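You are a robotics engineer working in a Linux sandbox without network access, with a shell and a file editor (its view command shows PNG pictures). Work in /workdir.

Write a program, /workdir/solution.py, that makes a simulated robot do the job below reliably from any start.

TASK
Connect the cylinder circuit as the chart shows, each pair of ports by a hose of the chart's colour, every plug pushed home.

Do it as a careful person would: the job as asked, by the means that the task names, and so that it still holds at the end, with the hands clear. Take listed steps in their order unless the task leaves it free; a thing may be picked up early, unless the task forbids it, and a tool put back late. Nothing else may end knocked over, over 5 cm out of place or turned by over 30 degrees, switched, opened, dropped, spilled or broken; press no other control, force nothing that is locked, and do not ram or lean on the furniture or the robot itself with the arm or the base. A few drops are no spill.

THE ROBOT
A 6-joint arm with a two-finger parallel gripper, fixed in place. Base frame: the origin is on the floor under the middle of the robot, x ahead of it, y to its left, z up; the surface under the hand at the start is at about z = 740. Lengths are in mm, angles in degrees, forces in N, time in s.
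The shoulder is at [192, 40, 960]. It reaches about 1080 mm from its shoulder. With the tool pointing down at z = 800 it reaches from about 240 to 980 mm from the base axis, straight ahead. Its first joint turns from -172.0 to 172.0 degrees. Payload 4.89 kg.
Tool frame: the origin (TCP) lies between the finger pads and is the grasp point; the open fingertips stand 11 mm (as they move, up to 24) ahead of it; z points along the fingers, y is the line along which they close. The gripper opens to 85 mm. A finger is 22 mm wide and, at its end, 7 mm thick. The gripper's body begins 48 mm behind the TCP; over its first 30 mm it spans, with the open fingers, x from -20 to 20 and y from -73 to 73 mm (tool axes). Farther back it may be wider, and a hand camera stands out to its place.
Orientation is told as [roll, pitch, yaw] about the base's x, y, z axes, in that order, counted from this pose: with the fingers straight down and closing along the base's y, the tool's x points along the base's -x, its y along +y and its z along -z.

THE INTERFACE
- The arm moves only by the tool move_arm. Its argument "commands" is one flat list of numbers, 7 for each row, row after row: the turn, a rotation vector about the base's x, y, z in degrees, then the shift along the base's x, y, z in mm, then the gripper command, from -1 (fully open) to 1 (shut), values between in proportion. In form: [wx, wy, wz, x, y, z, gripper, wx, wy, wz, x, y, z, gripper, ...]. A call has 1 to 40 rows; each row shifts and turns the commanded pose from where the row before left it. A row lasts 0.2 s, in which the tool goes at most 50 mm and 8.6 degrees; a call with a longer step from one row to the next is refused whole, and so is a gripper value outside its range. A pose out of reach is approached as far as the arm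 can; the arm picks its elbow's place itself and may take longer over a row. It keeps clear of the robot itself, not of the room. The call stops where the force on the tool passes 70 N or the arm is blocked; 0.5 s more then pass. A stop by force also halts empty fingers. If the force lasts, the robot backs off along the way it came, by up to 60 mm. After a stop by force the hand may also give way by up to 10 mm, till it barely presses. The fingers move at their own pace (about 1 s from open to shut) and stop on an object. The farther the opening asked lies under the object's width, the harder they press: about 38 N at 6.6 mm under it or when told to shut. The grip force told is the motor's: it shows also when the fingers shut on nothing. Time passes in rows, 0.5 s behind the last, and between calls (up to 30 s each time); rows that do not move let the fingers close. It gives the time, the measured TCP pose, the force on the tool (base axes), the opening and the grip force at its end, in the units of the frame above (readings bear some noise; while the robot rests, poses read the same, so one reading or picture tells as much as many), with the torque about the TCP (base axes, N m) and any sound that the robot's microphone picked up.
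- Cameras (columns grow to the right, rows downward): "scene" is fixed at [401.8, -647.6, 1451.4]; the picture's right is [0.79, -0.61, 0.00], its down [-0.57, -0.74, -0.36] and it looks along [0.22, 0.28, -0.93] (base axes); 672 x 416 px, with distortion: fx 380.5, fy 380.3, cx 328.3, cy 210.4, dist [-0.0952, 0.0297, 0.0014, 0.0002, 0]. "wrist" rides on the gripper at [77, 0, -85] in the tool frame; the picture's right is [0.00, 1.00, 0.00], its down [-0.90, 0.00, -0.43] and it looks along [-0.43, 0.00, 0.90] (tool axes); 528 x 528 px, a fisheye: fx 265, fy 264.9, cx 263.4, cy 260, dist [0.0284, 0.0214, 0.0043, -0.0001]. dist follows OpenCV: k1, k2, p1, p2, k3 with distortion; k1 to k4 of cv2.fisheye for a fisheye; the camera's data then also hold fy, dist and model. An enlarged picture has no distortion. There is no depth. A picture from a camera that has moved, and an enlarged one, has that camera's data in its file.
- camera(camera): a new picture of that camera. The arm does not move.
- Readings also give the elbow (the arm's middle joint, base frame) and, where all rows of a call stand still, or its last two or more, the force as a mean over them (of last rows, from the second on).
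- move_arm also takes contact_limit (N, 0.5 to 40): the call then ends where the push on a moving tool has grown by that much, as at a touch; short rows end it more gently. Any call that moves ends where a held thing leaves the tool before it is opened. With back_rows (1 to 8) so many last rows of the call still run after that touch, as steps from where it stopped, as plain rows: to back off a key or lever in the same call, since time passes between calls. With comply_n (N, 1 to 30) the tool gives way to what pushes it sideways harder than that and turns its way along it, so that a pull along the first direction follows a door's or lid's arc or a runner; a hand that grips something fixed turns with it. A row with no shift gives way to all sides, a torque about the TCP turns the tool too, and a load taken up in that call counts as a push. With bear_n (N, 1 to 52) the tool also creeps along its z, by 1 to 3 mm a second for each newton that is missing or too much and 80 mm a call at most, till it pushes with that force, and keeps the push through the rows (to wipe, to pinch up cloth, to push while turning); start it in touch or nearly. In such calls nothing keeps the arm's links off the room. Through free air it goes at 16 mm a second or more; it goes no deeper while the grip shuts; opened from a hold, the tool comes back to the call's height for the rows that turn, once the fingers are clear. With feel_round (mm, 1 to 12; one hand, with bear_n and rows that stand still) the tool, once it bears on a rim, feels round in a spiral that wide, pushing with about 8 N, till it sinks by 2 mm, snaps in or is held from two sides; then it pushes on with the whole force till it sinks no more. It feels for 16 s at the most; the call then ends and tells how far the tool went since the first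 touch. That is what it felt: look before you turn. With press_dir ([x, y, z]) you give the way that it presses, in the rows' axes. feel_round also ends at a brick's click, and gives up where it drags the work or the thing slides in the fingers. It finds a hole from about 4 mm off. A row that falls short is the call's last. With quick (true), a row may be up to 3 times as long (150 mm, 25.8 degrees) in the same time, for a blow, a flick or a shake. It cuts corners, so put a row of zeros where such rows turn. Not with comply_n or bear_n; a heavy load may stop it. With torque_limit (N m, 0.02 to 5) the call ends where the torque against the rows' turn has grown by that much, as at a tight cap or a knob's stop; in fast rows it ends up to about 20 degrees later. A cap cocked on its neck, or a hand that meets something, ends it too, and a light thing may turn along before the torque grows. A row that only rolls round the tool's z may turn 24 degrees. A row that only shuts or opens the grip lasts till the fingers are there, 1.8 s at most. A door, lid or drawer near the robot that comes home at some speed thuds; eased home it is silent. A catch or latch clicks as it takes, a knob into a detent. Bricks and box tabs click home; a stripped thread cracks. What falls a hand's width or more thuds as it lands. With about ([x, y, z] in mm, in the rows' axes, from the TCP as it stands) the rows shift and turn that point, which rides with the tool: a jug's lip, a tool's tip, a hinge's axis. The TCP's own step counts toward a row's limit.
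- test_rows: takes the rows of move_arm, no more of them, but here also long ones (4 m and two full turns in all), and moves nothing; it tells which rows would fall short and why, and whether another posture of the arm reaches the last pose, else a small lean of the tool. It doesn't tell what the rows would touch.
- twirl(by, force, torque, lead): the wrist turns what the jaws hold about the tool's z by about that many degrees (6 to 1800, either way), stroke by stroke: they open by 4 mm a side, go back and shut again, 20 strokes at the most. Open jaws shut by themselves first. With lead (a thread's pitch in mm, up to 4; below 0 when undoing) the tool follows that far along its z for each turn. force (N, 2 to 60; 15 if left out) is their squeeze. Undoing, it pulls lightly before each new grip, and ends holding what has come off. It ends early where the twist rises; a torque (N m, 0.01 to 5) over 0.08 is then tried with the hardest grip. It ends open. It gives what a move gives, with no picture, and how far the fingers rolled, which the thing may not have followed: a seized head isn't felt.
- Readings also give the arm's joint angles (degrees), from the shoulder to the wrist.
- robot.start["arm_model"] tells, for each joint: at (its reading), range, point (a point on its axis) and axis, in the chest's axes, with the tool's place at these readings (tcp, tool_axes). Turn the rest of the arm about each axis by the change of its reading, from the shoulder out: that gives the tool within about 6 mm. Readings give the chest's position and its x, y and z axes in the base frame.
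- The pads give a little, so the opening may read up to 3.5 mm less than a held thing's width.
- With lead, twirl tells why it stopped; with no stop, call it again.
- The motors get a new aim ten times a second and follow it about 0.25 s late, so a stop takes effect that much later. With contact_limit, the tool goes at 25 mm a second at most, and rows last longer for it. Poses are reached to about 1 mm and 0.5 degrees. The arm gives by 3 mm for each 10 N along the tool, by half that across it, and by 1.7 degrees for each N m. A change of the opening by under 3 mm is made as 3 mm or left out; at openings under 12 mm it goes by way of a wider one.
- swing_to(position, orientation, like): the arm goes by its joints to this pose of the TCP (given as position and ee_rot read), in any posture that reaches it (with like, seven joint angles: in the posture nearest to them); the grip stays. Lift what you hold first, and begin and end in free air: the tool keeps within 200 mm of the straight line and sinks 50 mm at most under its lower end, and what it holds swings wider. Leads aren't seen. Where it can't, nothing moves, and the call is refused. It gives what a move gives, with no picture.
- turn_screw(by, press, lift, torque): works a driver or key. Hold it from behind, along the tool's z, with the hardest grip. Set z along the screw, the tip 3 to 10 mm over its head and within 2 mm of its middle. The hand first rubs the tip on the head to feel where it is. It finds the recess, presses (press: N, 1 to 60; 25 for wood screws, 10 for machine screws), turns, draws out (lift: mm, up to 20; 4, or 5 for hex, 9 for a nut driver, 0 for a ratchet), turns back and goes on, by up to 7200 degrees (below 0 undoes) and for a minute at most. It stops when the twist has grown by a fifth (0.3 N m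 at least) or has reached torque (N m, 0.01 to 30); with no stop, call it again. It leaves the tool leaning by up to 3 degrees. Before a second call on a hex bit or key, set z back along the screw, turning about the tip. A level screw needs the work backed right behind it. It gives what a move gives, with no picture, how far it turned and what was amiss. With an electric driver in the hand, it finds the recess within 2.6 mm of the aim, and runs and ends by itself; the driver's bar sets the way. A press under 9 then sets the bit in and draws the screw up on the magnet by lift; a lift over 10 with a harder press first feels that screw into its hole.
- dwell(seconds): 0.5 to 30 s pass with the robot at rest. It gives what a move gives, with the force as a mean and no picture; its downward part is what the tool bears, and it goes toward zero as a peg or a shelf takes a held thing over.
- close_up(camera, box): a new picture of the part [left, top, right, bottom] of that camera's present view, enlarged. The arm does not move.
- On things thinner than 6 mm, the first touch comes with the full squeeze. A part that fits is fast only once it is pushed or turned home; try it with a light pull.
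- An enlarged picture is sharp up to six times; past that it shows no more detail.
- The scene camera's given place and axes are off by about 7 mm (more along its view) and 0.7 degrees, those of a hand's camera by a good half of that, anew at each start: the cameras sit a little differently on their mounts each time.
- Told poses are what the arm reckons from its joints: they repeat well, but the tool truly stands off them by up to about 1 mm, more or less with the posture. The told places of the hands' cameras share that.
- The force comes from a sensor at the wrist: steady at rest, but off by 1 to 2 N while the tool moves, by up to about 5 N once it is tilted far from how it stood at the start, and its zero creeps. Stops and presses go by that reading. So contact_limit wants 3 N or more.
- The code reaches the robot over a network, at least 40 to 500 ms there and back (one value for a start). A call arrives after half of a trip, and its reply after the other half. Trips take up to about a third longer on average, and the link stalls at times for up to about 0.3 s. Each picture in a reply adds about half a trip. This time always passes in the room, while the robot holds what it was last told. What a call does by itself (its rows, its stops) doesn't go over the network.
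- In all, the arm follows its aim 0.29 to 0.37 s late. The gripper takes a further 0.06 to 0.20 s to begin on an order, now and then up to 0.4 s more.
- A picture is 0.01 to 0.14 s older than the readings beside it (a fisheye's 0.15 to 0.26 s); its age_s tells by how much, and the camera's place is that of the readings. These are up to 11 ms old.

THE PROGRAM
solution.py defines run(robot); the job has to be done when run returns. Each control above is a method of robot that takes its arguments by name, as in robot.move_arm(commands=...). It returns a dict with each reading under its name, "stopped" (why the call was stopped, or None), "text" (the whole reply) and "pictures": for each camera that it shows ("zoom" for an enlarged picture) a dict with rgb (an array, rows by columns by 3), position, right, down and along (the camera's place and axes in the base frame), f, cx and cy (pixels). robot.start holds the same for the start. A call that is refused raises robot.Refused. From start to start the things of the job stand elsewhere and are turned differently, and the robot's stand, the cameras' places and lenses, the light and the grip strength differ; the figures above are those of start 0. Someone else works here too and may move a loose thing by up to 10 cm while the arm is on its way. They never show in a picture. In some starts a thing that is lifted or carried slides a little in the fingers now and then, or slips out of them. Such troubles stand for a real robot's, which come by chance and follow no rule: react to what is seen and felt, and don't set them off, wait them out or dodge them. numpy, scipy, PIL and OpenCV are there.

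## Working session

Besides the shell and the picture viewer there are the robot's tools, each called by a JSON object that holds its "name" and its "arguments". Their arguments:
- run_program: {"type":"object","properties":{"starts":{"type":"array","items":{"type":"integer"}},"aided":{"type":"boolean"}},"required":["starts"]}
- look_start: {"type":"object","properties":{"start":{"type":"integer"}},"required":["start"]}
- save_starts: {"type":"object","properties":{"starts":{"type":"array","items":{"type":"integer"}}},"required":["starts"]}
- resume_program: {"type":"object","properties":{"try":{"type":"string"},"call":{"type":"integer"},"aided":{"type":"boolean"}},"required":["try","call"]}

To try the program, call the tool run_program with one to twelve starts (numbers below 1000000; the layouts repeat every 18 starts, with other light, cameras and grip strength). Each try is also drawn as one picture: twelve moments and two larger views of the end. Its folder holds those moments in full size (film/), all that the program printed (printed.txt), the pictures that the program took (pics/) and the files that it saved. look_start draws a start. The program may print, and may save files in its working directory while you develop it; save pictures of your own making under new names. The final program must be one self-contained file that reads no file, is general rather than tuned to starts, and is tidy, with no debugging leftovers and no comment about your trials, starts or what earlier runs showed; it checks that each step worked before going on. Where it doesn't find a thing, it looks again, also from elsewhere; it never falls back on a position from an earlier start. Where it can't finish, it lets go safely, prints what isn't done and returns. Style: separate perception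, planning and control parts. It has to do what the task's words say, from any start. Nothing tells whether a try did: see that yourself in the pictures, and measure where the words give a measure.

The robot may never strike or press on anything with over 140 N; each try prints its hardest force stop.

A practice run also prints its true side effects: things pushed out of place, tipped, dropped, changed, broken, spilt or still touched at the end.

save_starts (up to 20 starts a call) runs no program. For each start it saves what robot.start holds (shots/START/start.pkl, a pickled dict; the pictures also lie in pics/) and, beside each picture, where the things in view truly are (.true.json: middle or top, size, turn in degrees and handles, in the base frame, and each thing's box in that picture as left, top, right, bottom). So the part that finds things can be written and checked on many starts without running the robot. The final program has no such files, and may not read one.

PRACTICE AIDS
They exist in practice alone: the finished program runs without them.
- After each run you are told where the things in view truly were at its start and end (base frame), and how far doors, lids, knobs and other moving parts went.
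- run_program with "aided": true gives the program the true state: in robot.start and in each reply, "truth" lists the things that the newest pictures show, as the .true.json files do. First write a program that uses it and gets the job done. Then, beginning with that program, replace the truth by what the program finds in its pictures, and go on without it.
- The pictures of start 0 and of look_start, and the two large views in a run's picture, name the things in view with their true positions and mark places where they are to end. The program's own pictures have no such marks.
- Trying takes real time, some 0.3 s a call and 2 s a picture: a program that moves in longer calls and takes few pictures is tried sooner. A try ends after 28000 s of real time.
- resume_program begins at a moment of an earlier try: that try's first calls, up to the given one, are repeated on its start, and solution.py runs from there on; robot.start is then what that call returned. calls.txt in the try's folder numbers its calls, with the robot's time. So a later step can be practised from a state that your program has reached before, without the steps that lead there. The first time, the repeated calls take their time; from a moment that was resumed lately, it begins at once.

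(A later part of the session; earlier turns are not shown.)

```bash
cd /workdir && cat runs/011_start2/log.txt | cut -c1-200 | tail -30; cat dev/build.py; python3 dev/build.py debug; diff solution.py runs/011_start2/solution.py | wc -l; cat dev/ov dev/lg; df -h /workdir | tail -1
```

```text
  91  139 survey [-367.9  -31.5  -42.9] yel[-308.1  -63.4  -41. ] h-5 e-2 s0.76 L0.93|yel[-303.3  -16.4  -40.7] h-3 e-1 s0.75 L0.93
  95  149   fit 2 yel[-307.8  -63.6  -41.8] h-5 e-1 s0.74 L0.93 TRUE-est [-0.8 -0.6  1. ] yaw 130.0 tilt 90
  98  160   fit 3 yel[-307.8  -63.6  -41.7] h-5 e-1 s0.78 L0.93 TRUE-est [-0.9 -0.6  0.9] yaw 130.0 tilt 90
  98  160   take lean 40 back 0 gap 27 cost 3.2 rpy [-0.3 48.1 47.7] q [-10.3  48.8  83.4 101.9 129.3 -47. ]
 100  164    STOP move_arm 4 stopped in row 7: the force on the tool changed by as much as was asked; the commanded pos [-1.9, -2.5, 0.9]
 103  169   held 14.1 [-2.3  0.   1.2]
 104  169   hold lean 41.8 dtip [-0.1  1.2  1. ] s0.51
 104  169   LAY valve 14 spot [-247.4  151.8  -38.2] phi 142 side -35 rows 76 top 463
 106  173 PEEK row 8/76 held [-307.  -66.  130.] [-299.  -14.  -38.] t72
 108  176 PEEK row 16/76 held [-307.  -65.  270.] [-360.  -41.  -21.] t10
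 110  178 PEEK row 24/76 held [-303.  -54.  392.] [-376.  -48.  101.] t3
 112  181 PEEK row 32/76 held [-275.   29.  392.] [-355.   27.  128.] t5
 114  184 PEEK row 40/76 held [-246.  112.  392.] [-312.  116.  147.] t5
 116  187 PEEK row 48/76 held [-235.  145.  306.] [-260.  194.   64.] t8
 118  189 PEEK row 53/76 held [-236.  145.  220.] [-269.  182.  -24.] t4
 121  191 PEEK row 57/76 held [-198.  116.  216.] [-247.  164.  -24.] t6
 124  193 PEEK row 61/76 held [-162.   89.  200.] [-241.  158.  -25.] t17
 127  195 PEEK row 65/76 held [-130.   64.  175.] [-236.  152.  -27.] t34
 130  197 PEEK row 69/76 held [-102.   41.  142.] [-232.  148.  -33.] t55
 133  200 PEEK row 73/76 held [-80.  26.  99.] [-229.  145.  -38.] t72
 136  201 PEEK row 76/76 held [-68.  16.  63.] [-229.  144.  -39.] t76
 139  203   hold lean 42.3 dtip [-0.   0.1 -0.3] s0.53
 140  203   push valve 14 h -35 ring-model [-0.1 -0.2] TRUE-est [0.9 0.4 0.2] yaw -178.0 tilt 2
 141  206       [0.5 0.3 6.5] [-2.6  2.5  1.6] 14.1 
 142  209       [ 0.2  0.2 -4.4] [-3.8  1.4  8.6] 14.1 
 143  211    HEARD snap
 143  211       [  0.1   0.1 -13.1] [-0.9  3.2 12.2] 14.1 
 144  212       [  0.1   0.  -13.2] [-2.9  3.   7.5] 14.1 
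 148  223 PEEK released held [-68.  16.  63.] [-226.  149.  -39.] t75
 149  223 END cpu 15 missing [('P2', 'valve 1', 'blue'), ('valve 4', 'A', 'black'), ('valve 2', 'B', 'black'), ('green 2', 'valve 14', 'yellow'), ('red 2', 'valve 12', 'yellow'), ('P1', 'green 1', 'bl
#!/usr/bin/env python3
# build.py [debug] [extra files]: src/*.py -> solution.py
import glob,sys
text=''.join(open(f).read() for f in sorted(glob.glob('/workdir/src/*.py')))
for a in sys.argv[1:]:
    text+='\n\n'+open('/workdir/dev/debug.py' if a=='debug' else a).read()
compile(text,'solution.py','exec')
open('/workdir/solution.py','w').write(text); print(len(text.splitlines()),'lines')
2130 lines
859
#!/bin/bash
# overview of troubles in a run
for r in "$@"; do echo "== $r"; grep -E "SETBACK|PUT|STOP|END|pop|Error|thud|SHED|ANEW|LOST \['" /workdir/runs/$r/log.txt | sed -E 's/ +/ /g; s/the push on the tool.*much[^[]*//; s/SETBACK/!/; s/move_arm//' | cut -c1-100; done
#!/bin/bash
# lg run from to [width]
awk -v a=$2 -v b=$3 '$1>=a && $1<=b' /workdir/runs/$1/log.txt | grep -vE "HEARD snap$" | sed -E 's/ +/ /g' | cut -c1-${4:-190}
/dev/vda        252G  3.5G   78G   5% /
```

{"name": "run_program", "arguments": {"starts": [0,2,3,4,5,8,9,12,14,17], "aided": true}}

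```text
start 0: the program ran to its end; ended at 1476 s after 555 calls; force stops 0; side effects: none; picture: runs/012_start0/film.png
truly, at the start (base frame, mm): blue hose middle [753.0, 5.0, 743.0]; blue hose plug middle [657.0, -19.0, 747.0], turned -60.0 degrees; blue hose plug middle [676.0, -58.0, 747.0], turned 116.0 degrees; yellow hose middle [761.0, -62.0, 743.0]; yellow hose plug middle [677.0, -115.0, 747.0], turned -44.0 degrees; yellow hose plug middle [708.0, -146.0, 747.0], turned 134.0 degrees; blue hose middle [879.0, -106.0, 743.0]; blue hose plug middle [786.0, -140.0, 747.0], turned -53.0 degrees; blue hose plug middle [810.0, -177.0, 747.0], turned 122.0 degrees; black hose middle [946.0, -250.0, 743.0]; black hose plug middle [847.0, -264.0, 747.0], turned -67.0 degrees; black hose plug middle [863.0, -305.0, 747.0], turned 110.0 degrees; blue hose middle [210.0, -504.0, 743.0]; blue hose plug middle [265.0, -422.0, 747.0], turned 127.0 degrees; blue hose plug middle [295.0, -454.0, 747.0], turned 133.0 degrees; yellow hose middle [274.0, -587.0, 746.0]
truly, at the end (base frame, mm): blue hose middle [583.0, -183.0, 818.0]; blue hose plug middle [507.0, -230.0, 799.0], turned 74.0 degrees; blue hose plug middle [612.0, -205.0, 799.0], turned -172.0 degrees; yellow hose middle [664.0, -293.0, 846.0]; yellow hose plug middle [599.0, -291.0, 799.0], turned 98.0 degrees; yellow hose plug middle [646.0, -239.0, 799.0], turned 171.0 degrees; blue hose middle [500.0, -341.0, 815.0]; blue hose plug middle [539.0, -327.0, 799.0], turned 90.0 degrees; blue hose plug middle [475.0, -262.0, 799.0], turned -147.0 degrees; black hose middle [659.0, -377.0, 877.0]; black hose plug middle [708.0, -343.0, 798.0], turned 18.0 degrees; black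 hose plug middle [593.0, -344.0, 799.0], turned 178.0 degrees; blue hose middle [390.0, -368.0, 822.0]; blue hose plug middle [442.0, -295.0, 798.0], turned -3.0 degrees; blue hose plug middle [417.0, -400.0, 799.0], turned -103.0 degrees; yellow hose middle [511.0, -444.0, 850.0]

start 2: the program ran to its end; ended at 1284 s after 514 calls; force stops 0; side effects: none; picture: runs/012_start2/film.png
truly, at the start (base frame, mm): blue hose middle [647.0, -33.0, 743.0]; blue hose plug middle [559.0, -79.0, 747.0], turned -46.0 degrees; blue hose plug middle [587.0, -112.0, 747.0], turned 130.0 degrees; yellow hose middle [729.0, -93.0, 745.0]; yellow hose plug middle [639.0, -136.0, 747.0], turned 130.0 degrees; yellow hose plug middle [669.0, -173.0, 747.0], turned 138.0 degrees; blue hose middle [679.0, -165.0, 743.0]; blue hose plug middle [582.0, -182.0, 747.0], turned 113.0 degrees; blue hose plug middle [598.0, -223.0, 747.0], turned 112.0 degrees; black hose middle [751.0, -237.0, 743.0]; black hose plug middle [662.0, -280.0, 747.0], turned -50.0 degrees; black hose plug middle [689.0, -315.0, 747.0], turned 127.0 degrees; blue hose middle [164.0, -603.0, 743.0]; blue hose plug middle [194.0, -508.0, 747.0], turned 143.0 degrees; blue hose plug middle [232.0, -531.0, 747.0], turned 149.0 degrees; yellow hose middle [236.0, -691.0, 743.0]
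truly, at the end (base frame, mm): blue hose middle [502.0, -327.0, 860.0]; blue hose plug middle [436.0, -300.0, 799.0], turned 57.0 degrees; blue hose plug middle [542.0, -276.0, 799.0], turned 139.0 degrees; yellow hose middle [531.0, -382.0, 833.0]; yellow hose plug middle [528.0, -361.0, 799.0], turned -17.0 degrees; yellow hose plug middle [575.0, -310.0, 799.0], turned 122.0 degrees; blue hose middle [462.0, -349.0, 875.0]; blue hose plug middle [469.0, -398.0, 799.0], turned 160.0 degrees; blue hose plug middle [404.0, -333.0, 799.0], turned -93.0 degrees; black hose middle [588.0, -435.0, 882.0]; black hose plug middle [637.0, -414.0, 799.0], turned 18.0 degrees; black hose plug middle [522.0, -415.0, 799.0], turned -150.0 degrees; blue hose middle [328.0, -440.0, 818.0]; blue hose plug middle [371.0, -366.0, 799.0], turned 46.0 degrees; blue hose plug middle [346.0, -471.0, 799.0], turned -100.0 degrees; yellow hose middle [433.0, -524.0, 849.0]

start 3: the program ran to its end; ended at 1327 s after 497 calls; force stops 0; side effects: none; picture: runs/012_start3/film.png
truly, at the start (base frame, mm): blue hose middle [677.0, -25.0, 743.0]; blue hose plug middle [599.0, -87.0, 747.0], turned -35.0 degrees; blue hose plug middle [634.0, -115.0, 747.0], turned 141.0 degrees; yellow hose middle [745.0, -94.0, 743.0]; yellow hose plug middle [664.0, -151.0, 747.0], turned -41.0 degrees; yellow hose plug middle [696.0, -180.0, 747.0], turned 137.0 degrees; blue hose middle [785.0, -148.0, 743.0]; blue hose plug middle [714.0, -217.0, 747.0], turned -30.0 degrees; blue hose plug middle [750.0, -241.0, 747.0], turned 146.0 degrees; black hose middle [837.0, -218.0, 743.0]; black hose plug middle [777.0, -298.0, 747.0], turned -22.0 degrees; black hose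 plug middle [817.0, -316.0, 747.0], turned 154.0 degrees; blue hose middle [216.0, -517.0, 743.0]; blue hose plug middle [284.0, -445.0, 747.0], turned 117.0 degrees; blue hose plug middle [309.0, -482.0, 747.0], turned 123.0 degrees; yellow hose middle [235.0, -650.0, 745.0]
truly, at the end (base frame, mm): blue hose middle [537.0, -238.0, 879.0]; blue hose plug middle [472.0, -265.0, 799.0], turned 67.0 degrees; blue hose plug middle [577.0, -240.0, 799.0], turned 179.0 degrees; yellow hose middle [628.0, -328.0, 846.0]; yellow hose plug middle [564.0, -326.0, 799.0], turned 87.0 degrees; yellow hose plug middle [611.0, -274.0, 799.0], turned 173.0 degrees; blue hose middle [452.0, -313.0, 813.0]; blue hose plug middle [439.0, -298.0, 799.0], turned -176.0 degrees; blue hose plug middle [504.0, -363.0, 799.0], turned 89.0 degrees; black hose middle [622.0, -416.0, 873.0]; black hose plug middle [672.0, -378.0, 799.0], turned 10.0 degrees; black hose plug middle [558.0, -380.0, 799.0], turned 180.0 degrees; blue hose middle [362.0, -404.0, 817.0]; blue hose plug middle [407.0, -330.0, 799.0], turned 36.0 degrees; blue hose plug middle [382.0, -436.0, 799.0], turned -101.0 degrees; yellow hose middle [486.0, -480.0, 842.0]

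start 4: the program ran to its end; ended at 1694 s after 625 calls; force stops 0; side effects: none; picture: runs/012_start4/film.png
truly, at the start (base frame, mm): blue hose middle [773.0, 6.0, 743.0]; blue hose plug middle [686.0, -42.0, 747.0], turned -45.0 degrees; blue hose plug middle [715.0, -75.0, 747.0], turned 131.0 degrees; yellow hose middle [851.0, -84.0, 743.0]; yellow hose plug middle [758.0, -119.0, 747.0], turned -56.0 degrees; yellow hose plug middle [782.0, -155.0, 747.0], turned 122.0 degrees; blue hose middle [929.0, -89.0, 743.0]; blue hose plug middle [845.0, -141.0, 747.0], turned -43.0 degrees; blue hose plug middle [875.0, -173.0, 747.0], turned 133.0 degrees; black hose middle [965.0, -137.0, 743.0]; black hose plug middle [892.0, -205.0, 747.0], turned -31.0 degrees; black hose plug middle [929.0, -230.0, 747.0], turned 145.0 degrees; blue hose middle [331.0, -532.0, 743.0]; blue hose plug middle [338.0, -433.0, 747.0], turned 157.0 degrees; blue hose plug middle [380.0, -446.0, 747.0], turned 163.0 degrees; yellow hose middle [425.0, -592.0, 743.0]
truly, at the end (base frame, mm): blue hose middle [571.0, -338.0, 860.0]; blue hose plug middle [610.0, -327.0, 799.0], turned 9.0 degrees; blue hose plug middle [545.0, -262.0, 799.0], turned -57.0 degrees; yellow hose middle [677.0, -300.0, 853.0]; yellow hose plug middle [717.0, -239.0, 799.0], turned -160.0 degrees; yellow hose plug middle [670.0, -290.0, 799.0], turned -65.0 degrees; blue hose middle [625.0, -180.0, 815.0]; blue hose plug middle [578.0, -229.0, 799.0], turned -139.0 degrees; blue hose plug middle [683.0, -205.0, 799.0], turned 101.0 degrees; black hose middle [724.0, -346.0, 804.0]; black hose plug middle [779.0, -343.0, 799.0], turned -168.0 degrees; black hose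 plug middle [664.0, -344.0, 799.0], turned 160.0 degrees; blue hose middle [542.0, -359.0, 865.0]; blue hose plug middle [488.0, -400.0, 799.0], turned 59.0 degrees; blue hose plug middle [513.0, -295.0, 799.0], turned -111.0 degrees; yellow hose middle [566.0, -394.0, 879.0]

start 5: the program ran to its end; ended at 1327 s after 513 calls; force stops 0; side effects: none; picture: runs/012_start5/film.png
truly, at the start (base frame, mm): blue hose middle [699.0, 8.0, 743.0]; blue hose plug middle [622.0, -55.0, 747.0], turned -34.0 degrees; blue hose plug middle [657.0, -82.0, 747.0], turned 141.0 degrees; yellow hose middle [758.0, -76.0, 743.0]; yellow hose plug middle [671.0, -124.0, 747.0], turned -47.0 degrees; yellow hose plug middle [700.0, -156.0, 747.0], turned 131.0 degrees; blue hose middle [837.0, -76.0, 743.0]; blue hose plug middle [765.0, -145.0, 747.0], turned -30.0 degrees; blue hose plug middle [802.0, -169.0, 747.0], turned 146.0 degrees; black hose middle [959.0, -209.0, 743.0]; black hose plug middle [868.0, -249.0, 747.0], turned -52.0 degrees; black hose plug middle [894.0, -284.0, 747.0], turned 125.0 degrees; blue hose middle [184.0, -512.0, 743.0]; blue hose plug middle [263.0, -452.0, 747.0], turned 108.0 degrees; blue hose plug middle [281.0, -493.0, 747.0], turned 114.0 degrees; yellow hose middle [259.0, -570.0, 743.0]
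truly, at the end (base frame, mm): blue hose middle [479.0, -333.0, 840.0]; blue hose plug middle [475.0, -262.0, 799.0], turned 47.0 degrees; blue hose plug middle [540.0, -327.0, 799.0], turned 89.0 degrees; yellow hose middle [662.0, -298.0, 838.0]; yellow hose plug middle [646.0, -239.0, 799.0], turned 171.0 degrees; yellow hose plug middle [599.0, -290.0, 799.0], turned -158.0 degrees; blue hose middle [564.0, -222.0, 882.0]; blue hose plug middle [612.0, -205.0, 799.0], turned -170.0 degrees; blue hose plug middle [507.0, -230.0, 799.0], turned -78.0 degrees; black hose middle [652.0, -304.0, 817.0]; black hose plug middle [593.0, -344.0, 799.0], turned -167.0 degrees; black hose plug middle [708.0, -343.0, 799.0], turned 65.0 degrees; blue hose middle [473.0, -359.0, 847.0]; blue hose plug middle [442.0, -295.0, 799.0], turned 29.0 degrees; blue hose plug middle [418.0, -400.0, 799.0], turned -13.0 degrees; yellow hose middle [441.0, -376.0, 840.0]

start 8: the program ran to its end; ended at 1548 s after 564 calls; force stops 0; side effects: none; picture: runs/012_start8/film.png
truly, at the start (base frame, mm): blue hose middle [634.0, -64.0, 743.0]; blue hose plug middle [571.0, -141.0, 747.0], turned 153.0 degrees; blue hose plug middle [611.0, -161.0, 747.0], turned 153.0 degrees; yellow hose middle [726.0, -141.0, 743.0]; yellow hose plug middle [644.0, -195.0, 747.0], turned -43.0 degrees; yellow hose plug middle [676.0, -225.0, 747.0], turned 135.0 degrees; blue hose middle [824.0, -204.0, 743.0]; blue hose plug middle [743.0, -262.0, 747.0], turned -37.0 degrees; blue hose plug middle [777.0, -291.0, 747.0], turned 138.0 degrees; black hose middle [905.0, -394.0, 743.0]; black hose plug middle [813.0, -432.0, 747.0], turned -53.0 degrees; black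 hose plug middle [838.0, -468.0, 747.0], turned 124.0 degrees; blue hose middle [176.0, -596.0, 743.0]; blue hose plug middle [232.0, -514.0, 747.0], turned 126.0 degrees; blue hose plug middle [262.0, -546.0, 747.0], turned 132.0 degrees; yellow hose middle [244.0, -682.0, 743.0]
truly, at the end (base frame, mm): blue hose middle [547.0, -290.0, 816.0]; blue hose plug middle [472.0, -336.0, 799.0], turned 74.0 degrees; blue hose plug middle [577.0, -311.0, 799.0], turned -172.0 degrees; yellow hose middle [627.0, -405.0, 843.0]; yellow hose plug middle [611.0, -345.0, 799.0], turned -179.0 degrees; yellow hose plug middle [564.0, -397.0, 799.0], turned 168.0 degrees; blue hose middle [463.0, -447.0, 816.0]; blue hose plug middle [504.0, -433.0, 799.0], turned 89.0 degrees; blue hose plug middle [439.0, -368.0, 798.0], turned -155.0 degrees; black hose middle [618.0, -449.0, 882.0]; black hose plug middle [673.0, -449.0, 799.0], turned -177.0 degrees; black hose plug middle [558.0, -450.0, 799.0], turned -85.0 degrees; blue hose middle [399.0, -464.0, 881.0]; blue hose plug middle [407.0, -401.0, 799.0], turned 13.0 degrees; blue hose plug middle [382.0, -506.0, 799.0], turned -80.0 degrees; yellow hose middle [480.0, -552.0, 840.0]

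start 9: the program ran to its end; ended at 1373 s after 505 calls; force stops 0; side effects: none; picture: runs/012_start9/film.png
truly, at the start (base frame, mm): blue hose middle [684.0, 67.0, 745.0]; blue hose plug middle [602.0, 9.0, 747.0], turned 137.0 degrees; blue hose plug middle [632.0, -16.0, 747.0], turned 142.0 degrees; yellow hose middle [690.0, -15.0, 743.0]; yellow hose plug middle [634.0, -93.0, 747.0], turned 159.0 degrees; yellow hose plug middle [673.0, -115.0, 747.0], turned 156.0 degrees; blue hose middle [825.0, -96.0, 743.0]; blue hose plug middle [729.0, -124.0, 747.0], turned -57.0 degrees; blue hose plug middle [751.0, -162.0, 747.0], turned 118.0 degrees; black hose middle [933.0, -202.0, 743.0]; black hose plug middle [835.0, -218.0, 747.0], turned -66.0 degrees; black hose plug middle [852.0, -259.0, 747.0], turned 111.0 degrees; blue hose middle [202.0, -456.0, 743.0]; blue hose plug middle [241.0, -365.0, 747.0], turned 138.0 degrees; blue hose plug middle [277.0, -391.0, 747.0], turned 143.0 degrees; yellow hose middle [266.0, -542.0, 743.0]
truly, at the end (base frame, mm): blue hose middle [535.0, -221.0, 859.0]; blue hose plug middle [472.0, -194.0, 799.0], turned 57.0 degrees; blue hose plug middle [577.0, -170.0, 799.0], turned 120.0 degrees; yellow hose middle [538.0, -216.0, 847.0]; yellow hose plug middle [611.0, -203.0, 799.0], turned 131.0 degrees; yellow hose plug middle [564.0, -255.0, 799.0], turned -168.0 degrees; blue hose middle [503.0, -234.0, 853.0]; blue hose plug middle [504.0, -292.0, 799.0], turned 161.0 degrees; blue hose plug middle [439.0, -227.0, 799.0], turned -71.0 degrees; black hose middle [619.0, -280.0, 809.0]; black hose plug middle [558.0, -309.0, 799.0], turned -172.0 degrees; black hose plug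 middle [673.0, -307.0, 799.0], turned 94.0 degrees; blue hose middle [401.0, -315.0, 880.0]; blue hose plug middle [382.0, -365.0, 799.0], turned -100.0 degrees; blue hose plug middle [407.0, -260.0, 799.0], turned -138.0 degrees; yellow hose middle [468.0, -419.0, 849.0]

start 12: the program ran to its end; ended at 1444 s after 529 calls; force stops 0; side effects: none; picture: runs/012_start12/film.png
truly, at the start (base frame, mm): blue hose middle [803.0, -68.0, 743.0]; blue hose plug middle [732.0, -137.0, 747.0], turned -29.0 degrees; blue hose plug middle [768.0, -161.0, 747.0], turned 146.0 degrees; yellow hose middle [896.0, -112.0, 743.0]; yellow hose plug middle [830.0, -187.0, 747.0], turned -27.0 degrees; yellow hose plug middle [869.0, -208.0, 747.0], turned 151.0 degrees; blue hose middle [994.0, -162.0, 743.0]; blue hose plug middle [914.0, -221.0, 747.0], turned -37.0 degrees; blue hose plug middle [948.0, -250.0, 747.0], turned 139.0 degrees; black hose middle [1002.0, -259.0, 743.0]; black hose plug middle [940.0, -337.0, 747.0], turned -24.0 degrees; black hose plug middle [980.0, -356.0, 747.0], turned 153.0 degrees; blue hose middle [370.0, -608.0, 743.0]; blue hose plug middle [371.0, -509.0, 747.0], turned 161.0 degrees; blue hose plug middle [414.0, -518.0, 747.0], turned 166.0 degrees; yellow hose middle [472.0, -663.0, 743.0]
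truly, at the end (base frame, mm): blue hose middle [628.0, -356.0, 813.0]; blue hose plug middle [616.0, -333.0, 799.0], turned -179.0 degrees; blue hose plug middle [681.0, -398.0, 799.0], turned 89.0 degrees; yellow hose middle [714.0, -341.0, 839.0]; yellow hose plug middle [788.0, -309.0, 799.0], turned 121.0 degrees; yellow hose plug middle [741.0, -361.0, 799.0], turned -99.0 degrees; blue hose middle [707.0, -329.0, 853.0]; blue hose plug middle [754.0, -276.0, 799.0], turned 144.0 degrees; blue hose plug middle [649.0, -300.0, 799.0], turned -121.0 degrees; black hose middle [794.0, -388.0, 806.0]; black hose plug middle [735.0, -415.0, 799.0], turned -174.0 degrees; black hose plug middle [849.0, -413.0, 799.0], turned 97.0 degrees; blue hose middle [532.0, -441.0, 839.0]; blue hose plug middle [584.0, -366.0, 799.0], turned 5.0 degrees; blue hose plug middle [559.0, -471.0, 799.0], turned -91.0 degrees; yellow hose middle [666.0, -481.0, 837.0]

start 14: the program ran to its end; ended at 2048 s after 802 calls; force stops 0; side effects: none; picture: runs/012_start14/film.png
truly, at the start (base frame, mm): blue hose middle [681.0, 102.0, 743.0]; blue hose plug middle [609.0, 33.0, 747.0], turned -29.0 degrees; blue hose plug middle [646.0, 9.0, 747.0], turned 146.0 degrees; yellow hose middle [753.0, 42.0, 743.0]; yellow hose plug middle [673.0, -15.0, 747.0], turned -40.0 degrees; yellow hose plug middle [706.0, -44.0, 747.0], turned 138.0 degrees; blue hose middle [826.0, -27.0, 743.0]; blue hose plug middle [754.0, -95.0, 747.0], turned -30.0 degrees; blue hose plug middle [790.0, -120.0, 747.0], turned 145.0 degrees; black hose middle [984.0, -60.0, 743.0]; black hose plug middle [888.0, -83.0, 747.0], turned -62.0 degrees; black hose plug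 middle [907.0, -123.0, 747.0], turned 115.0 degrees; blue hose middle [272.0, -367.0, 743.0]; blue hose plug middle [342.0, -297.0, 747.0], turned 116.0 degrees; blue hose plug middle [366.0, -335.0, 747.0], turned 121.0 degrees; yellow hose middle [354.0, -478.0, 743.0]
truly, at the end (base frame, mm): blue hose middle [608.0, -155.0, 848.0]; blue hose plug middle [543.0, -124.0, 799.0], turned 58.0 degrees; blue hose plug middle [648.0, -99.0, 799.0], turned 119.0 degrees; yellow hose middle [622.0, -142.0, 809.0]; yellow hose plug middle [634.0, -185.0, 798.0], turned -59.0 degrees; yellow hose plug middle [682.0, -133.0, 799.0], turned -91.0 degrees; blue hose middle [573.0, -158.0, 833.0]; blue hose plug middle [510.0, -156.0, 799.0], turned -149.0 degrees; blue hose plug middle [575.0, -221.0, 799.0], turned 54.0 degrees; black hose middle [707.0, -218.0, 803.0]; black hose plug middle [629.0, -238.0, 798.0], turned 43.0 degrees; black hose plug middle [743.0, -237.0, 799.0], turned -141.0 degrees; blue hose middle [427.0, -263.0, 821.0]; blue hose plug middle [477.0, -189.0, 799.0], turned -3.0 degrees; blue hose plug middle [453.0, -294.0, 799.0], turned -98.0 degrees; yellow hose middle [544.0, -328.0, 809.0]

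start 17: the program ran to its end; ended at 1749 s after 699 calls; force stops 0; side effects: none; picture: runs/012_start17/film.png
truly, at the start (base frame, mm): blue hose middle [756.0, 64.0, 743.0]; blue hose plug middle [679.0, 0.0, 747.0], turned -34.0 degrees; blue hose plug middle [714.0, -27.0, 747.0], turned 142.0 degrees; yellow hose middle [810.0, 19.0, 743.0]; yellow hose plug middle [751.0, -61.0, 747.0], turned -22.0 degrees; yellow hose plug middle [791.0, -78.0, 747.0], turned 156.0 degrees; blue hose middle [902.0, -99.0, 743.0]; blue hose plug middle [806.0, -128.0, 747.0], turned -57.0 degrees; blue hose plug middle [828.0, -166.0, 747.0], turned 119.0 degrees; black hose middle [967.0, -155.0, 743.0]; black hose plug middle [875.0, -194.0, 747.0], turned -52.0 degrees; black hose plug middle [901.0, -230.0, 747.0], turned 125.0 degrees; blue hose middle [269.0, -493.0, 743.0]; blue hose plug middle [298.0, -398.0, 747.0], turned 148.0 degrees; blue hose plug middle [336.0, -420.0, 747.0], turned 150.0 degrees; yellow hose middle [299.0, -515.0, 748.0]
truly, at the end (base frame, mm): blue hose middle [606.0, -225.0, 847.0]; blue hose plug middle [542.0, -195.0, 799.0], turned 86.0 degrees; blue hose plug middle [648.0, -170.0, 799.0], turned 99.0 degrees; yellow hose middle [622.0, -197.0, 831.0]; yellow hose plug middle [682.0, -204.0, 799.0], turned -91.0 degrees; yellow hose plug middle [634.0, -255.0, 799.0], turned 60.0 degrees; blue hose middle [582.0, -232.0, 843.0]; blue hose plug middle [575.0, -292.0, 799.0], turned 119.0 degrees; blue hose plug middle [510.0, -227.0, 799.0], turned -127.0 degrees; black hose middle [690.0, -280.0, 809.0]; black hose plug middle [629.0, -309.0, 799.0], turned -170.0 degrees; black hose plug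 middle [743.0, -308.0, 799.0], turned 96.0 degrees; blue hose middle [427.0, -335.0, 829.0]; blue hose plug middle [477.0, -260.0, 799.0], turned 7.0 degrees; blue hose plug middle [453.0, -365.0, 799.0], turned -90.0 degrees; yellow hose middle [479.0, -345.0, 821.0]
```

```bash
cd /workdir && cp -r src dev/src_012 && dev/ov 012_start{0,2,3,4,5,8,9,12,14,17}; cat runs/012_*/printed.txt
```

```text
== 012_start0
 51 116 PUT DOWN at [-219.7 180.5 -40.3]
 104 251 PUT DOWN at [-240.4 119. -40.2]
 534 1424 STOP  4 stopped in row 7: the force on the tool changed by as much as was asked; the comma
 555 1475 END cpu 121 missing []
== 012_start2
 514 1284 END cpu 110 missing []
== 012_start3
 497 1326 END cpu 112 missing []
== 012_start4
 269 693 STOP  5 stopped in row 6: the force on the tool changed by as much as was asked; the comman
 269 693 SHED [ 0. -1.8 -1.3]
 271 696 STOP  10 stopped in row 4: the force on the tool changed by as much as was asked; the comma
 272 697 STOP  5 stopped in row 1: the force on the tool changed by as much as was asked; the comman
 272 697 SHED [-0.2 -1.6 -2.5]
 274 700 HEARD pop
 274 700 STOP  10 stopped in row 4: the force on the tool changed by as much as was asked; the comma
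 276 708 HEARD thud
 281 714 review: unseen [] LOST ['P2']
 297 760 ! the plug cannot be gripped
 309 792 ! the plug cannot be gripped
 320 822 ! the plug cannot be gripped
 321 826 LAY ANEW
 328 848 HEARD pop
 348 901 ! the other end of the blue hose is not found
 625 1694 END cpu 142 missing []
== 012_start5
 513 1327 END cpu 108 missing []
== 012_start8
 279 731 STOP  4 stopped in row 6: the force on the tool changed by as much as was asked; the comman
 279 731 ! something is in the fingers' way
 464 1253 ! the plug cannot be gripped
 475 1284 ! the plug cannot be gripped
 493 1344 STOP  4 stopped in row 6: the force on the tool changed by as much as was asked; the comma
 493 1344 ! something is in the fingers' way
 564 1547 END cpu 127 missing []
== 012_start9
 505 1372 END cpu 109 missing []
== 012_start12
 125 314 HEARD thud, thud
 333 888 STOP  4 stopped in row 7: the force on the tool changed by as much as was asked; the comman
 529 1444 END cpu 110 missing []
== 012_start14
 50 102 STOP  4 stopped in row 6: the force on the tool changed by as much as was asked; the command
 50 102 PUT DOWN at [-259.9 180. -35. ]
 162 378 ! the other end of the black hose is not found
 170 394 ! the other end of the black hose is not found
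 177 410 ! the other end of the black hose is not found
 178 415 LAY ANEW
 185 434 HEARD pop
 206 484 ! the other end of the black hose is not found
 214 500 ! the other end of the black hose is not found
 257 616 ! the plug cannot be gripped
 275 661 STOP  4 stopped in row 3: the force on the tool changed by as much as was asked; the comman
 275 661 ! something is in the fingers' way
 294 709 STOP  4 stopped in row 3: the force on the tool changed by as much as was asked; the comman
 294 709 ! something is in the fingers' way
 297 719 LAY ANEW
 304 740 HEARD pop
 334 823 STOP  4 stopped in row 7: the force on the tool changed by as much as was asked; the comman
 403 1004 ! the fingers did not shut on the plug alone
 652 1665 ! the other end of the black hose is not found
 653 1670 LAY ANEW
 660 1690 HEARD pop
 700 1773 ! the other end of the black hose is not found
 707 1791 ! the other end of the black hose is not found
 714 1807 ! the other end of the black hose is not found
 715 1813 LAY ANEW
 722 1833 HEARD pop
 758 1932 PUT DOWN at [280.6 99.4 -39.3]
 802 2048 END cpu 182 missing []
== 012_start17
 133 303 ! the other end of the black hose is not found
 141 321 ! the other end of the black hose is not found
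 148 334 ! the other end of the black hose is not found
 149 338 LAY ANEW
 156 360 HEARD pop
 156 360 ! the plug slipped out
 158 362 STOP  5 stopped in row 1: the force on the tool changed by as much as was asked; the comman
 190 433 STOP  4 stopped in row 6: the force on the tool changed by as much as was asked; the comman
 198 451 PUT DOWN at [220. 100.3 -38.6]
 215 487 STOP  4 stopped in row 6: the force on the tool changed by as much as was asked; the comman
 385 947 STOP  4 stopped in row 2: the force on the tool changed by as much as was asked; the comman
 385 947 PUT DOWN at [260.6 40.3 -27.5]
 405 996 ! the fingers did not shut on the plug alone
 431 1063 PUT DOWN at [319.9 80. -39.5]
 699 1749 END cpu 150 missing []
```

View /workdir/runs/012_start14/film.png

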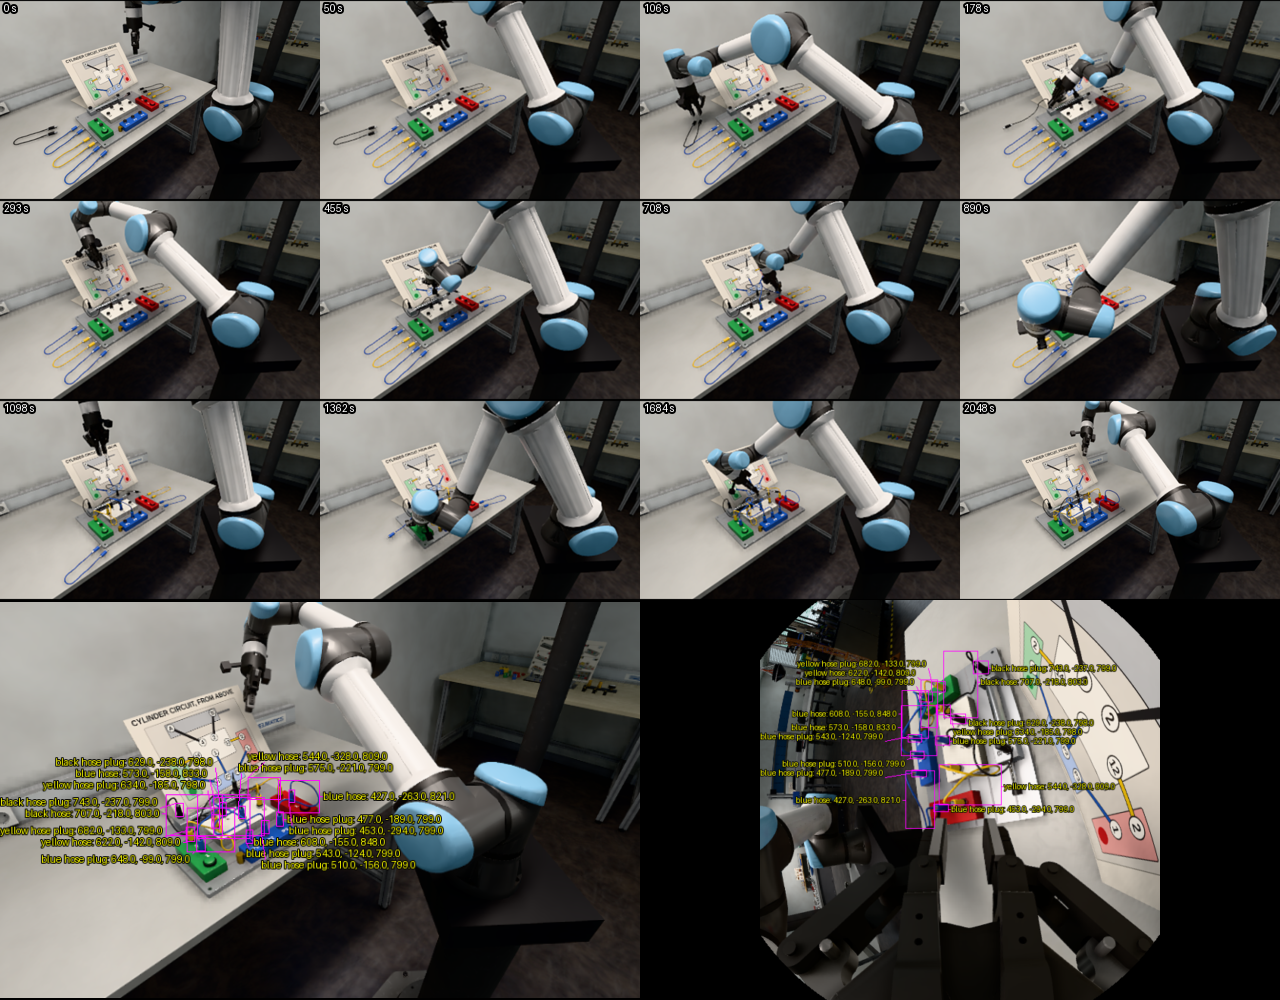

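```bash
cd /workdir && dev/lg 012_start14 130 345 170 | grep -vE "^ ?[0-9]+ [0-9]+ \[" ; cat dev/pics.py
```

```text
 132 304 survey [311.3 101.5 -43.8] bla[255.8 136.8 -42.2] h166 e-3 s0.66 L0.82|bla[246.6 94. -42.5] h166 e-2 s0.63 L0.82
 136 316 fit 2 bla[256.4 136.4 -40.9] h167 e0 s0.57 L0.82 
 139 323 fit 3 bla[256.6 136.4 -40.9] h167 e0 s0.60 L0.82 
 139 323 take lean 40 back 0 gap 27 cost 0.2 rpy [ -0. 50.1 -147.2] q [-78.4 45.3 94.3 116.2 44.3 58.8]
 143 331 held 13.9 37.8 [-0.5 0. -1. ]
 144 331 hold lean 40.4 dtip [ 0.1 -0.2 0.1] s0.56
 144 331 LAY B spot [292.2 110.6 -38.2] phi -4 side -124 rows 71 top 382
 148 351 hold lean 40.1 dtip [-0.1 0.5 0. ] s0.54
 149 351 push B h -124 from [-0. -0.] ring-model [-0.8 0.1] 
 162 378 survey [180.1 120.3 -19.1] bla[236. 126.4 -40.6] h-31 e-9 s0.62
 162 378 SETBACK the other end of the black hose is not found
 170 394 survey [141.6 135.2 -19. ] bla[236.1 126. -41. ] h-31 e-9 s0.58
 170 394 SETBACK the other end of the black hose is not found
 177 410 survey [141.9 134.7 -18.8] bla[235.9 126.2 -41.7] h-34 e-7 s0.60
 177 410 SETBACK the other end of the black hose is not found
 178 415 LAY ANEW
 181 427 take lean 40 back 0 gap 27 cost 0.3 rpy [ 0. -40. -120.] q [-29.5 42.2 92.2 133.9 130. 90.7]
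 185 434 HEARD pop
 185 434 held 13.9 38.0 [-0.3 0. -0.2]
 186 434 hold lean 41.2 dtip [0.2 0.2 0.2] s0.58
 186 434 LAY B spot [292.2 110.6 -38.2] phi -4 side -124 rows 58 top 373
 191 455 hold lean 41.3 dtip [ 0.1 -0.2 -0.1] s0.58
 192 455 push B h -124 from [-0. -1.] ring-model [-1. 0.3] 
 206 484 survey [180.1 120.3 -19.1] bla[206.5 126.5 -41.1] h-34 e-5 s0.58
 206 484 SETBACK the other end of the black hose is not found
 214 500 survey [127.7 134.3 -16.2] bla[205.9 125.5 -39.1] h-29 e-22 s0.59
 214 500 SETBACK the other end of the black hose is not found
 215 505 ===== ('P2', 'valve 1', 'blue')
 221 515 survey [-285.9 43. -41.9] blu[-215.3 -112.9 -40.6] h12 e3 s0.79|blu[-217.6 36.8 -41.1] h10 e1 s0.77 L0.87|blu[-226.1 79.8 -40.9] h10 e-2 s0.75 L0.87
 225 527 fit 2 blu[-226.8 79.5 -40.9] h11 e0 s0.87 L0.87 TRUE-est [ 0.8 0. -0.4] yaw 144.0 tilt 90
 229 540 fit 3 blu[-226.7 79.6 -40.8] h11 e0 s0.86 L0.87 TRUE-est [ 0.7 -0. -0.5] yaw 144.0 tilt 90
 229 540 take lean 40 back 0 gap 27 cost 0.2 rpy [ 0.1 50.5 56.1] q [ -5.8 66.5 47.6 84.4 132.8 -50. ]
 233 549 held 13.9 37.7 [-0.7 0. 0.6]
 234 549 hold lean 39.7 dtip [ 0.3 -0.9 0.1] s0.55
 234 549 LAY valve 1 spot [203.8 95.2 -38.2] phi 25 side -134 rows 92 top 464
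 239 578 hold lean 38.0 dtip [-0.3 -0.1 -0.3] s0.54
 240 578 push valve 1 h -135 from [-0. 0.] ring-model [-0.4 0.1] TRUE-est [ 0.3 -0.3 0.2] yaw 89.0 tilt 1
 253 606 survey [101.9 47.6 -19.1] blu[ 220.8 -111. -41.6] h166 e1 s0.83 L0.32|blu[230.6 -68.1 -41.3] h166 e-1 s0.80 L0.32|blu[200.6 108.9 -33. ] h-2 e-34 s0.66 L0.82>val
 257 616 fit 2 blu[199.2 109. -32.9] h-5 e-29 s0.80 L0.82>valve 1 TRUE-est [-0. -0.9 -0.1] yaw -11.0 tilt 61
 257 616 SETBACK the plug cannot be gripped
 265 631 survey [110.3 54.1 -23.2] blu[ 220.6 -111. -41.5] h166 e3 s0.76 L0.51|blu[230.5 -68.3 -41.6] h167 e1 s0.74 L0.51|blu[200.9 109. -34.8] h0 e-32 s0.63 L0.81>valve 
 269 640 fit 2 blu[199. 108.9 -33.3] h-4 e-29 s0.80 L0.81>valve 1 TRUE-est [ 0.2 -0.8 0.2] yaw -11.0 tilt 61
 273 657 fit 3 blu[199. 108.7 -33.2] h-4 e-29 s0.81 L0.81>valve 1 TRUE-est [ 0.2 -0.6 0.2] yaw -11.0 tilt 61
 273 657 take lean 40 back 0 gap 27 cost 0.2 rpy [ 0. 20.6 40.3] q [-48.4 38.4 98.9 136.8 110.6 -88.6]
 275 661 STOP move_arm 4 stopped in row 3: the force on the tool changed by as much as was asked; the commanded pos [-0.5, 0.3, 1.6]
 275 661 SETBACK something is in the fingers' way
 284 680 survey [110.6 54.4 -23.9] blu[ 220.3 -110.7 -41.8] h166 e4 s0.74 L0.59|blu[230.1 -67.8 -41.9] h166 e4 s0.71 L0.59|blu[201.6 109. -33.1] h-5 e-37 s0.62 L0.58>valv
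 288 689 fit 2 blu[200.1 108.5 -33.8] h-4 e-27 s0.83 L0.58>valve 1 TRUE-est [ 0.4 -0.3 -0.3] yaw -11.0 tilt 62
 292 705 fit 3 blu[200. 108.4 -33.7] h-5 e-28 s0.83 L0.58>valve 1 TRUE-est [ 0.5 -0.3 -0.4] yaw -11.0 tilt 62
 292 705 take lean 40 back 0 gap 27 cost 0.5 rpy [ 0. 22. 40.1] q [-47.9 38.7 98.7 136.6 112. -87.9]
 294 709 STOP move_arm 4 stopped in row 3: the force on the tool changed by as much as was asked; the commanded pos [-0.5, 0.1, 1.5]
 294 709 SETBACK something is in the fingers' way
 297 719 LAY ANEW
 300 732 take lean 40 back 0 gap 27 cost 0.3 rpy [ 0. -40. -55.] q [-29.3 32. 133.8 202.9 106.2 20.3]
 304 740 HEARD pop
 304 740 held 13.6 38.2 [-0.2 0. 0.1]
 305 740 hold lean 44.9 dtip [-0.1 2.1 -0.2] s0.58
 305 740 LAY valve 1 spot [203.8 95.2 -38.2] phi 25 side -134 rows 56 top 373
 309 762 hold lean 43.3 dtip [-0.1 -0.9 0.1] s0.58
 310 762 push valve 1 h -134 from [1. 1.] ring-model [-0.5 -0.1] TRUE-est [-0.1 -0.3 -0. ] yaw 54.0 tilt 4
 324 790 survey [101.9 47.6 -19.1] blu[ 220.7 -110.6 -41.2] h165 e2 s0.84 L0.33|blu[230.4 -67.7 -40.6] h166 e-1 s0.81 L0.33|blu[204.1 92.6 -37.1] h43 e-25 s0.69 L0.86>val
 328 800 fit 2 blu[202.9 91.8 -36.8] h44 e-19 s0.85 L0.86>valve 1 TRUE-est [ 0.3 -0.4 0.4] yaw -96.0 tilt 70
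 332 818 fit 3 blu[202.9 91.6 -37. ] h43 e-21 s0.85 L0.86>valve 1 TRUE-est [ 0.3 -0.1 0.7] yaw -96.0 tilt 70
 332 818 take lean 45 back 0 gap 27 cost 2.4 rpy [-14.3 23.9 78.5] q [ -54.5 35.8 121.9 184.5 96.8 -137.6]
 334 823 STOP move_arm 4 stopped in row 7: the force on the tool changed by as much as was asked; the commanded pos [1.1, 0.0, 2.0]
 337 828 held 13.6 38.6 [-1.8 0. 2. ]
 338 828 hold lean 45.2 dtip [-0.1 0.3 0.4] s0.49
 340 841 hold lean 45.6 dtip [-0.1 0.4 -0.3] s0.61
 341 841 push P2 h -25 from [ 1. -1.] ring-model [-1.1 0.1] TRUE-est [-0.2 -0.2 -1. ] yaw -149.0 tilt 0
# pics.py run size cols call call ... : recorded views (gamma lifted), surveys drawn in
exec(open('/workdir/dev/lib.py').read())
Rr=rec(sys.argv[1]); size,cols=int(sys.argv[2]),int(sys.argv[3]); ims=[]
for a in sys.argv[4:]:
    lo,hi=(int(x) for x in (a.split('-')*2)[:2]) if '-' in a else (int(a),int(a))
    for i,r in enumerate(Rr):
        if r['tag']=='view' and lo<=r['call']<=hi:
            v=rview(r); im=(255*(np.clip(v.rgb,0,255)/255)**.75).astype(np.uint8)
            nx=[x for x in Rr[i+1:i+4] if x['tag']=='survey']
            if nx and r['radius']>100 and not os.environ.get('RAW'):
                for col,c,ax,sc,port,hose,par in nx[0]['plugs']:
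                    for q in v.project(hose[::2]) if len(hose) else []: cv2.circle(im,tuple(np.clip(q,-999,999).astype(int)),1,(255,0,255) if par is not None else (255,128,0),-1)
                    if not port:
                        a_,b_=np.clip(v.project(c+np.outer([-13,26],ax)),-999,999).astype(int); cv2.arrowedLine(im,tuple(a_),tuple(b_),(0,255,0),1,tipLength=.2)
            cv2.putText(im,str(r['call']),(5,22),0,.8,(255,0,0),2); ims.append(im)
mont(ims,cols,size)
```

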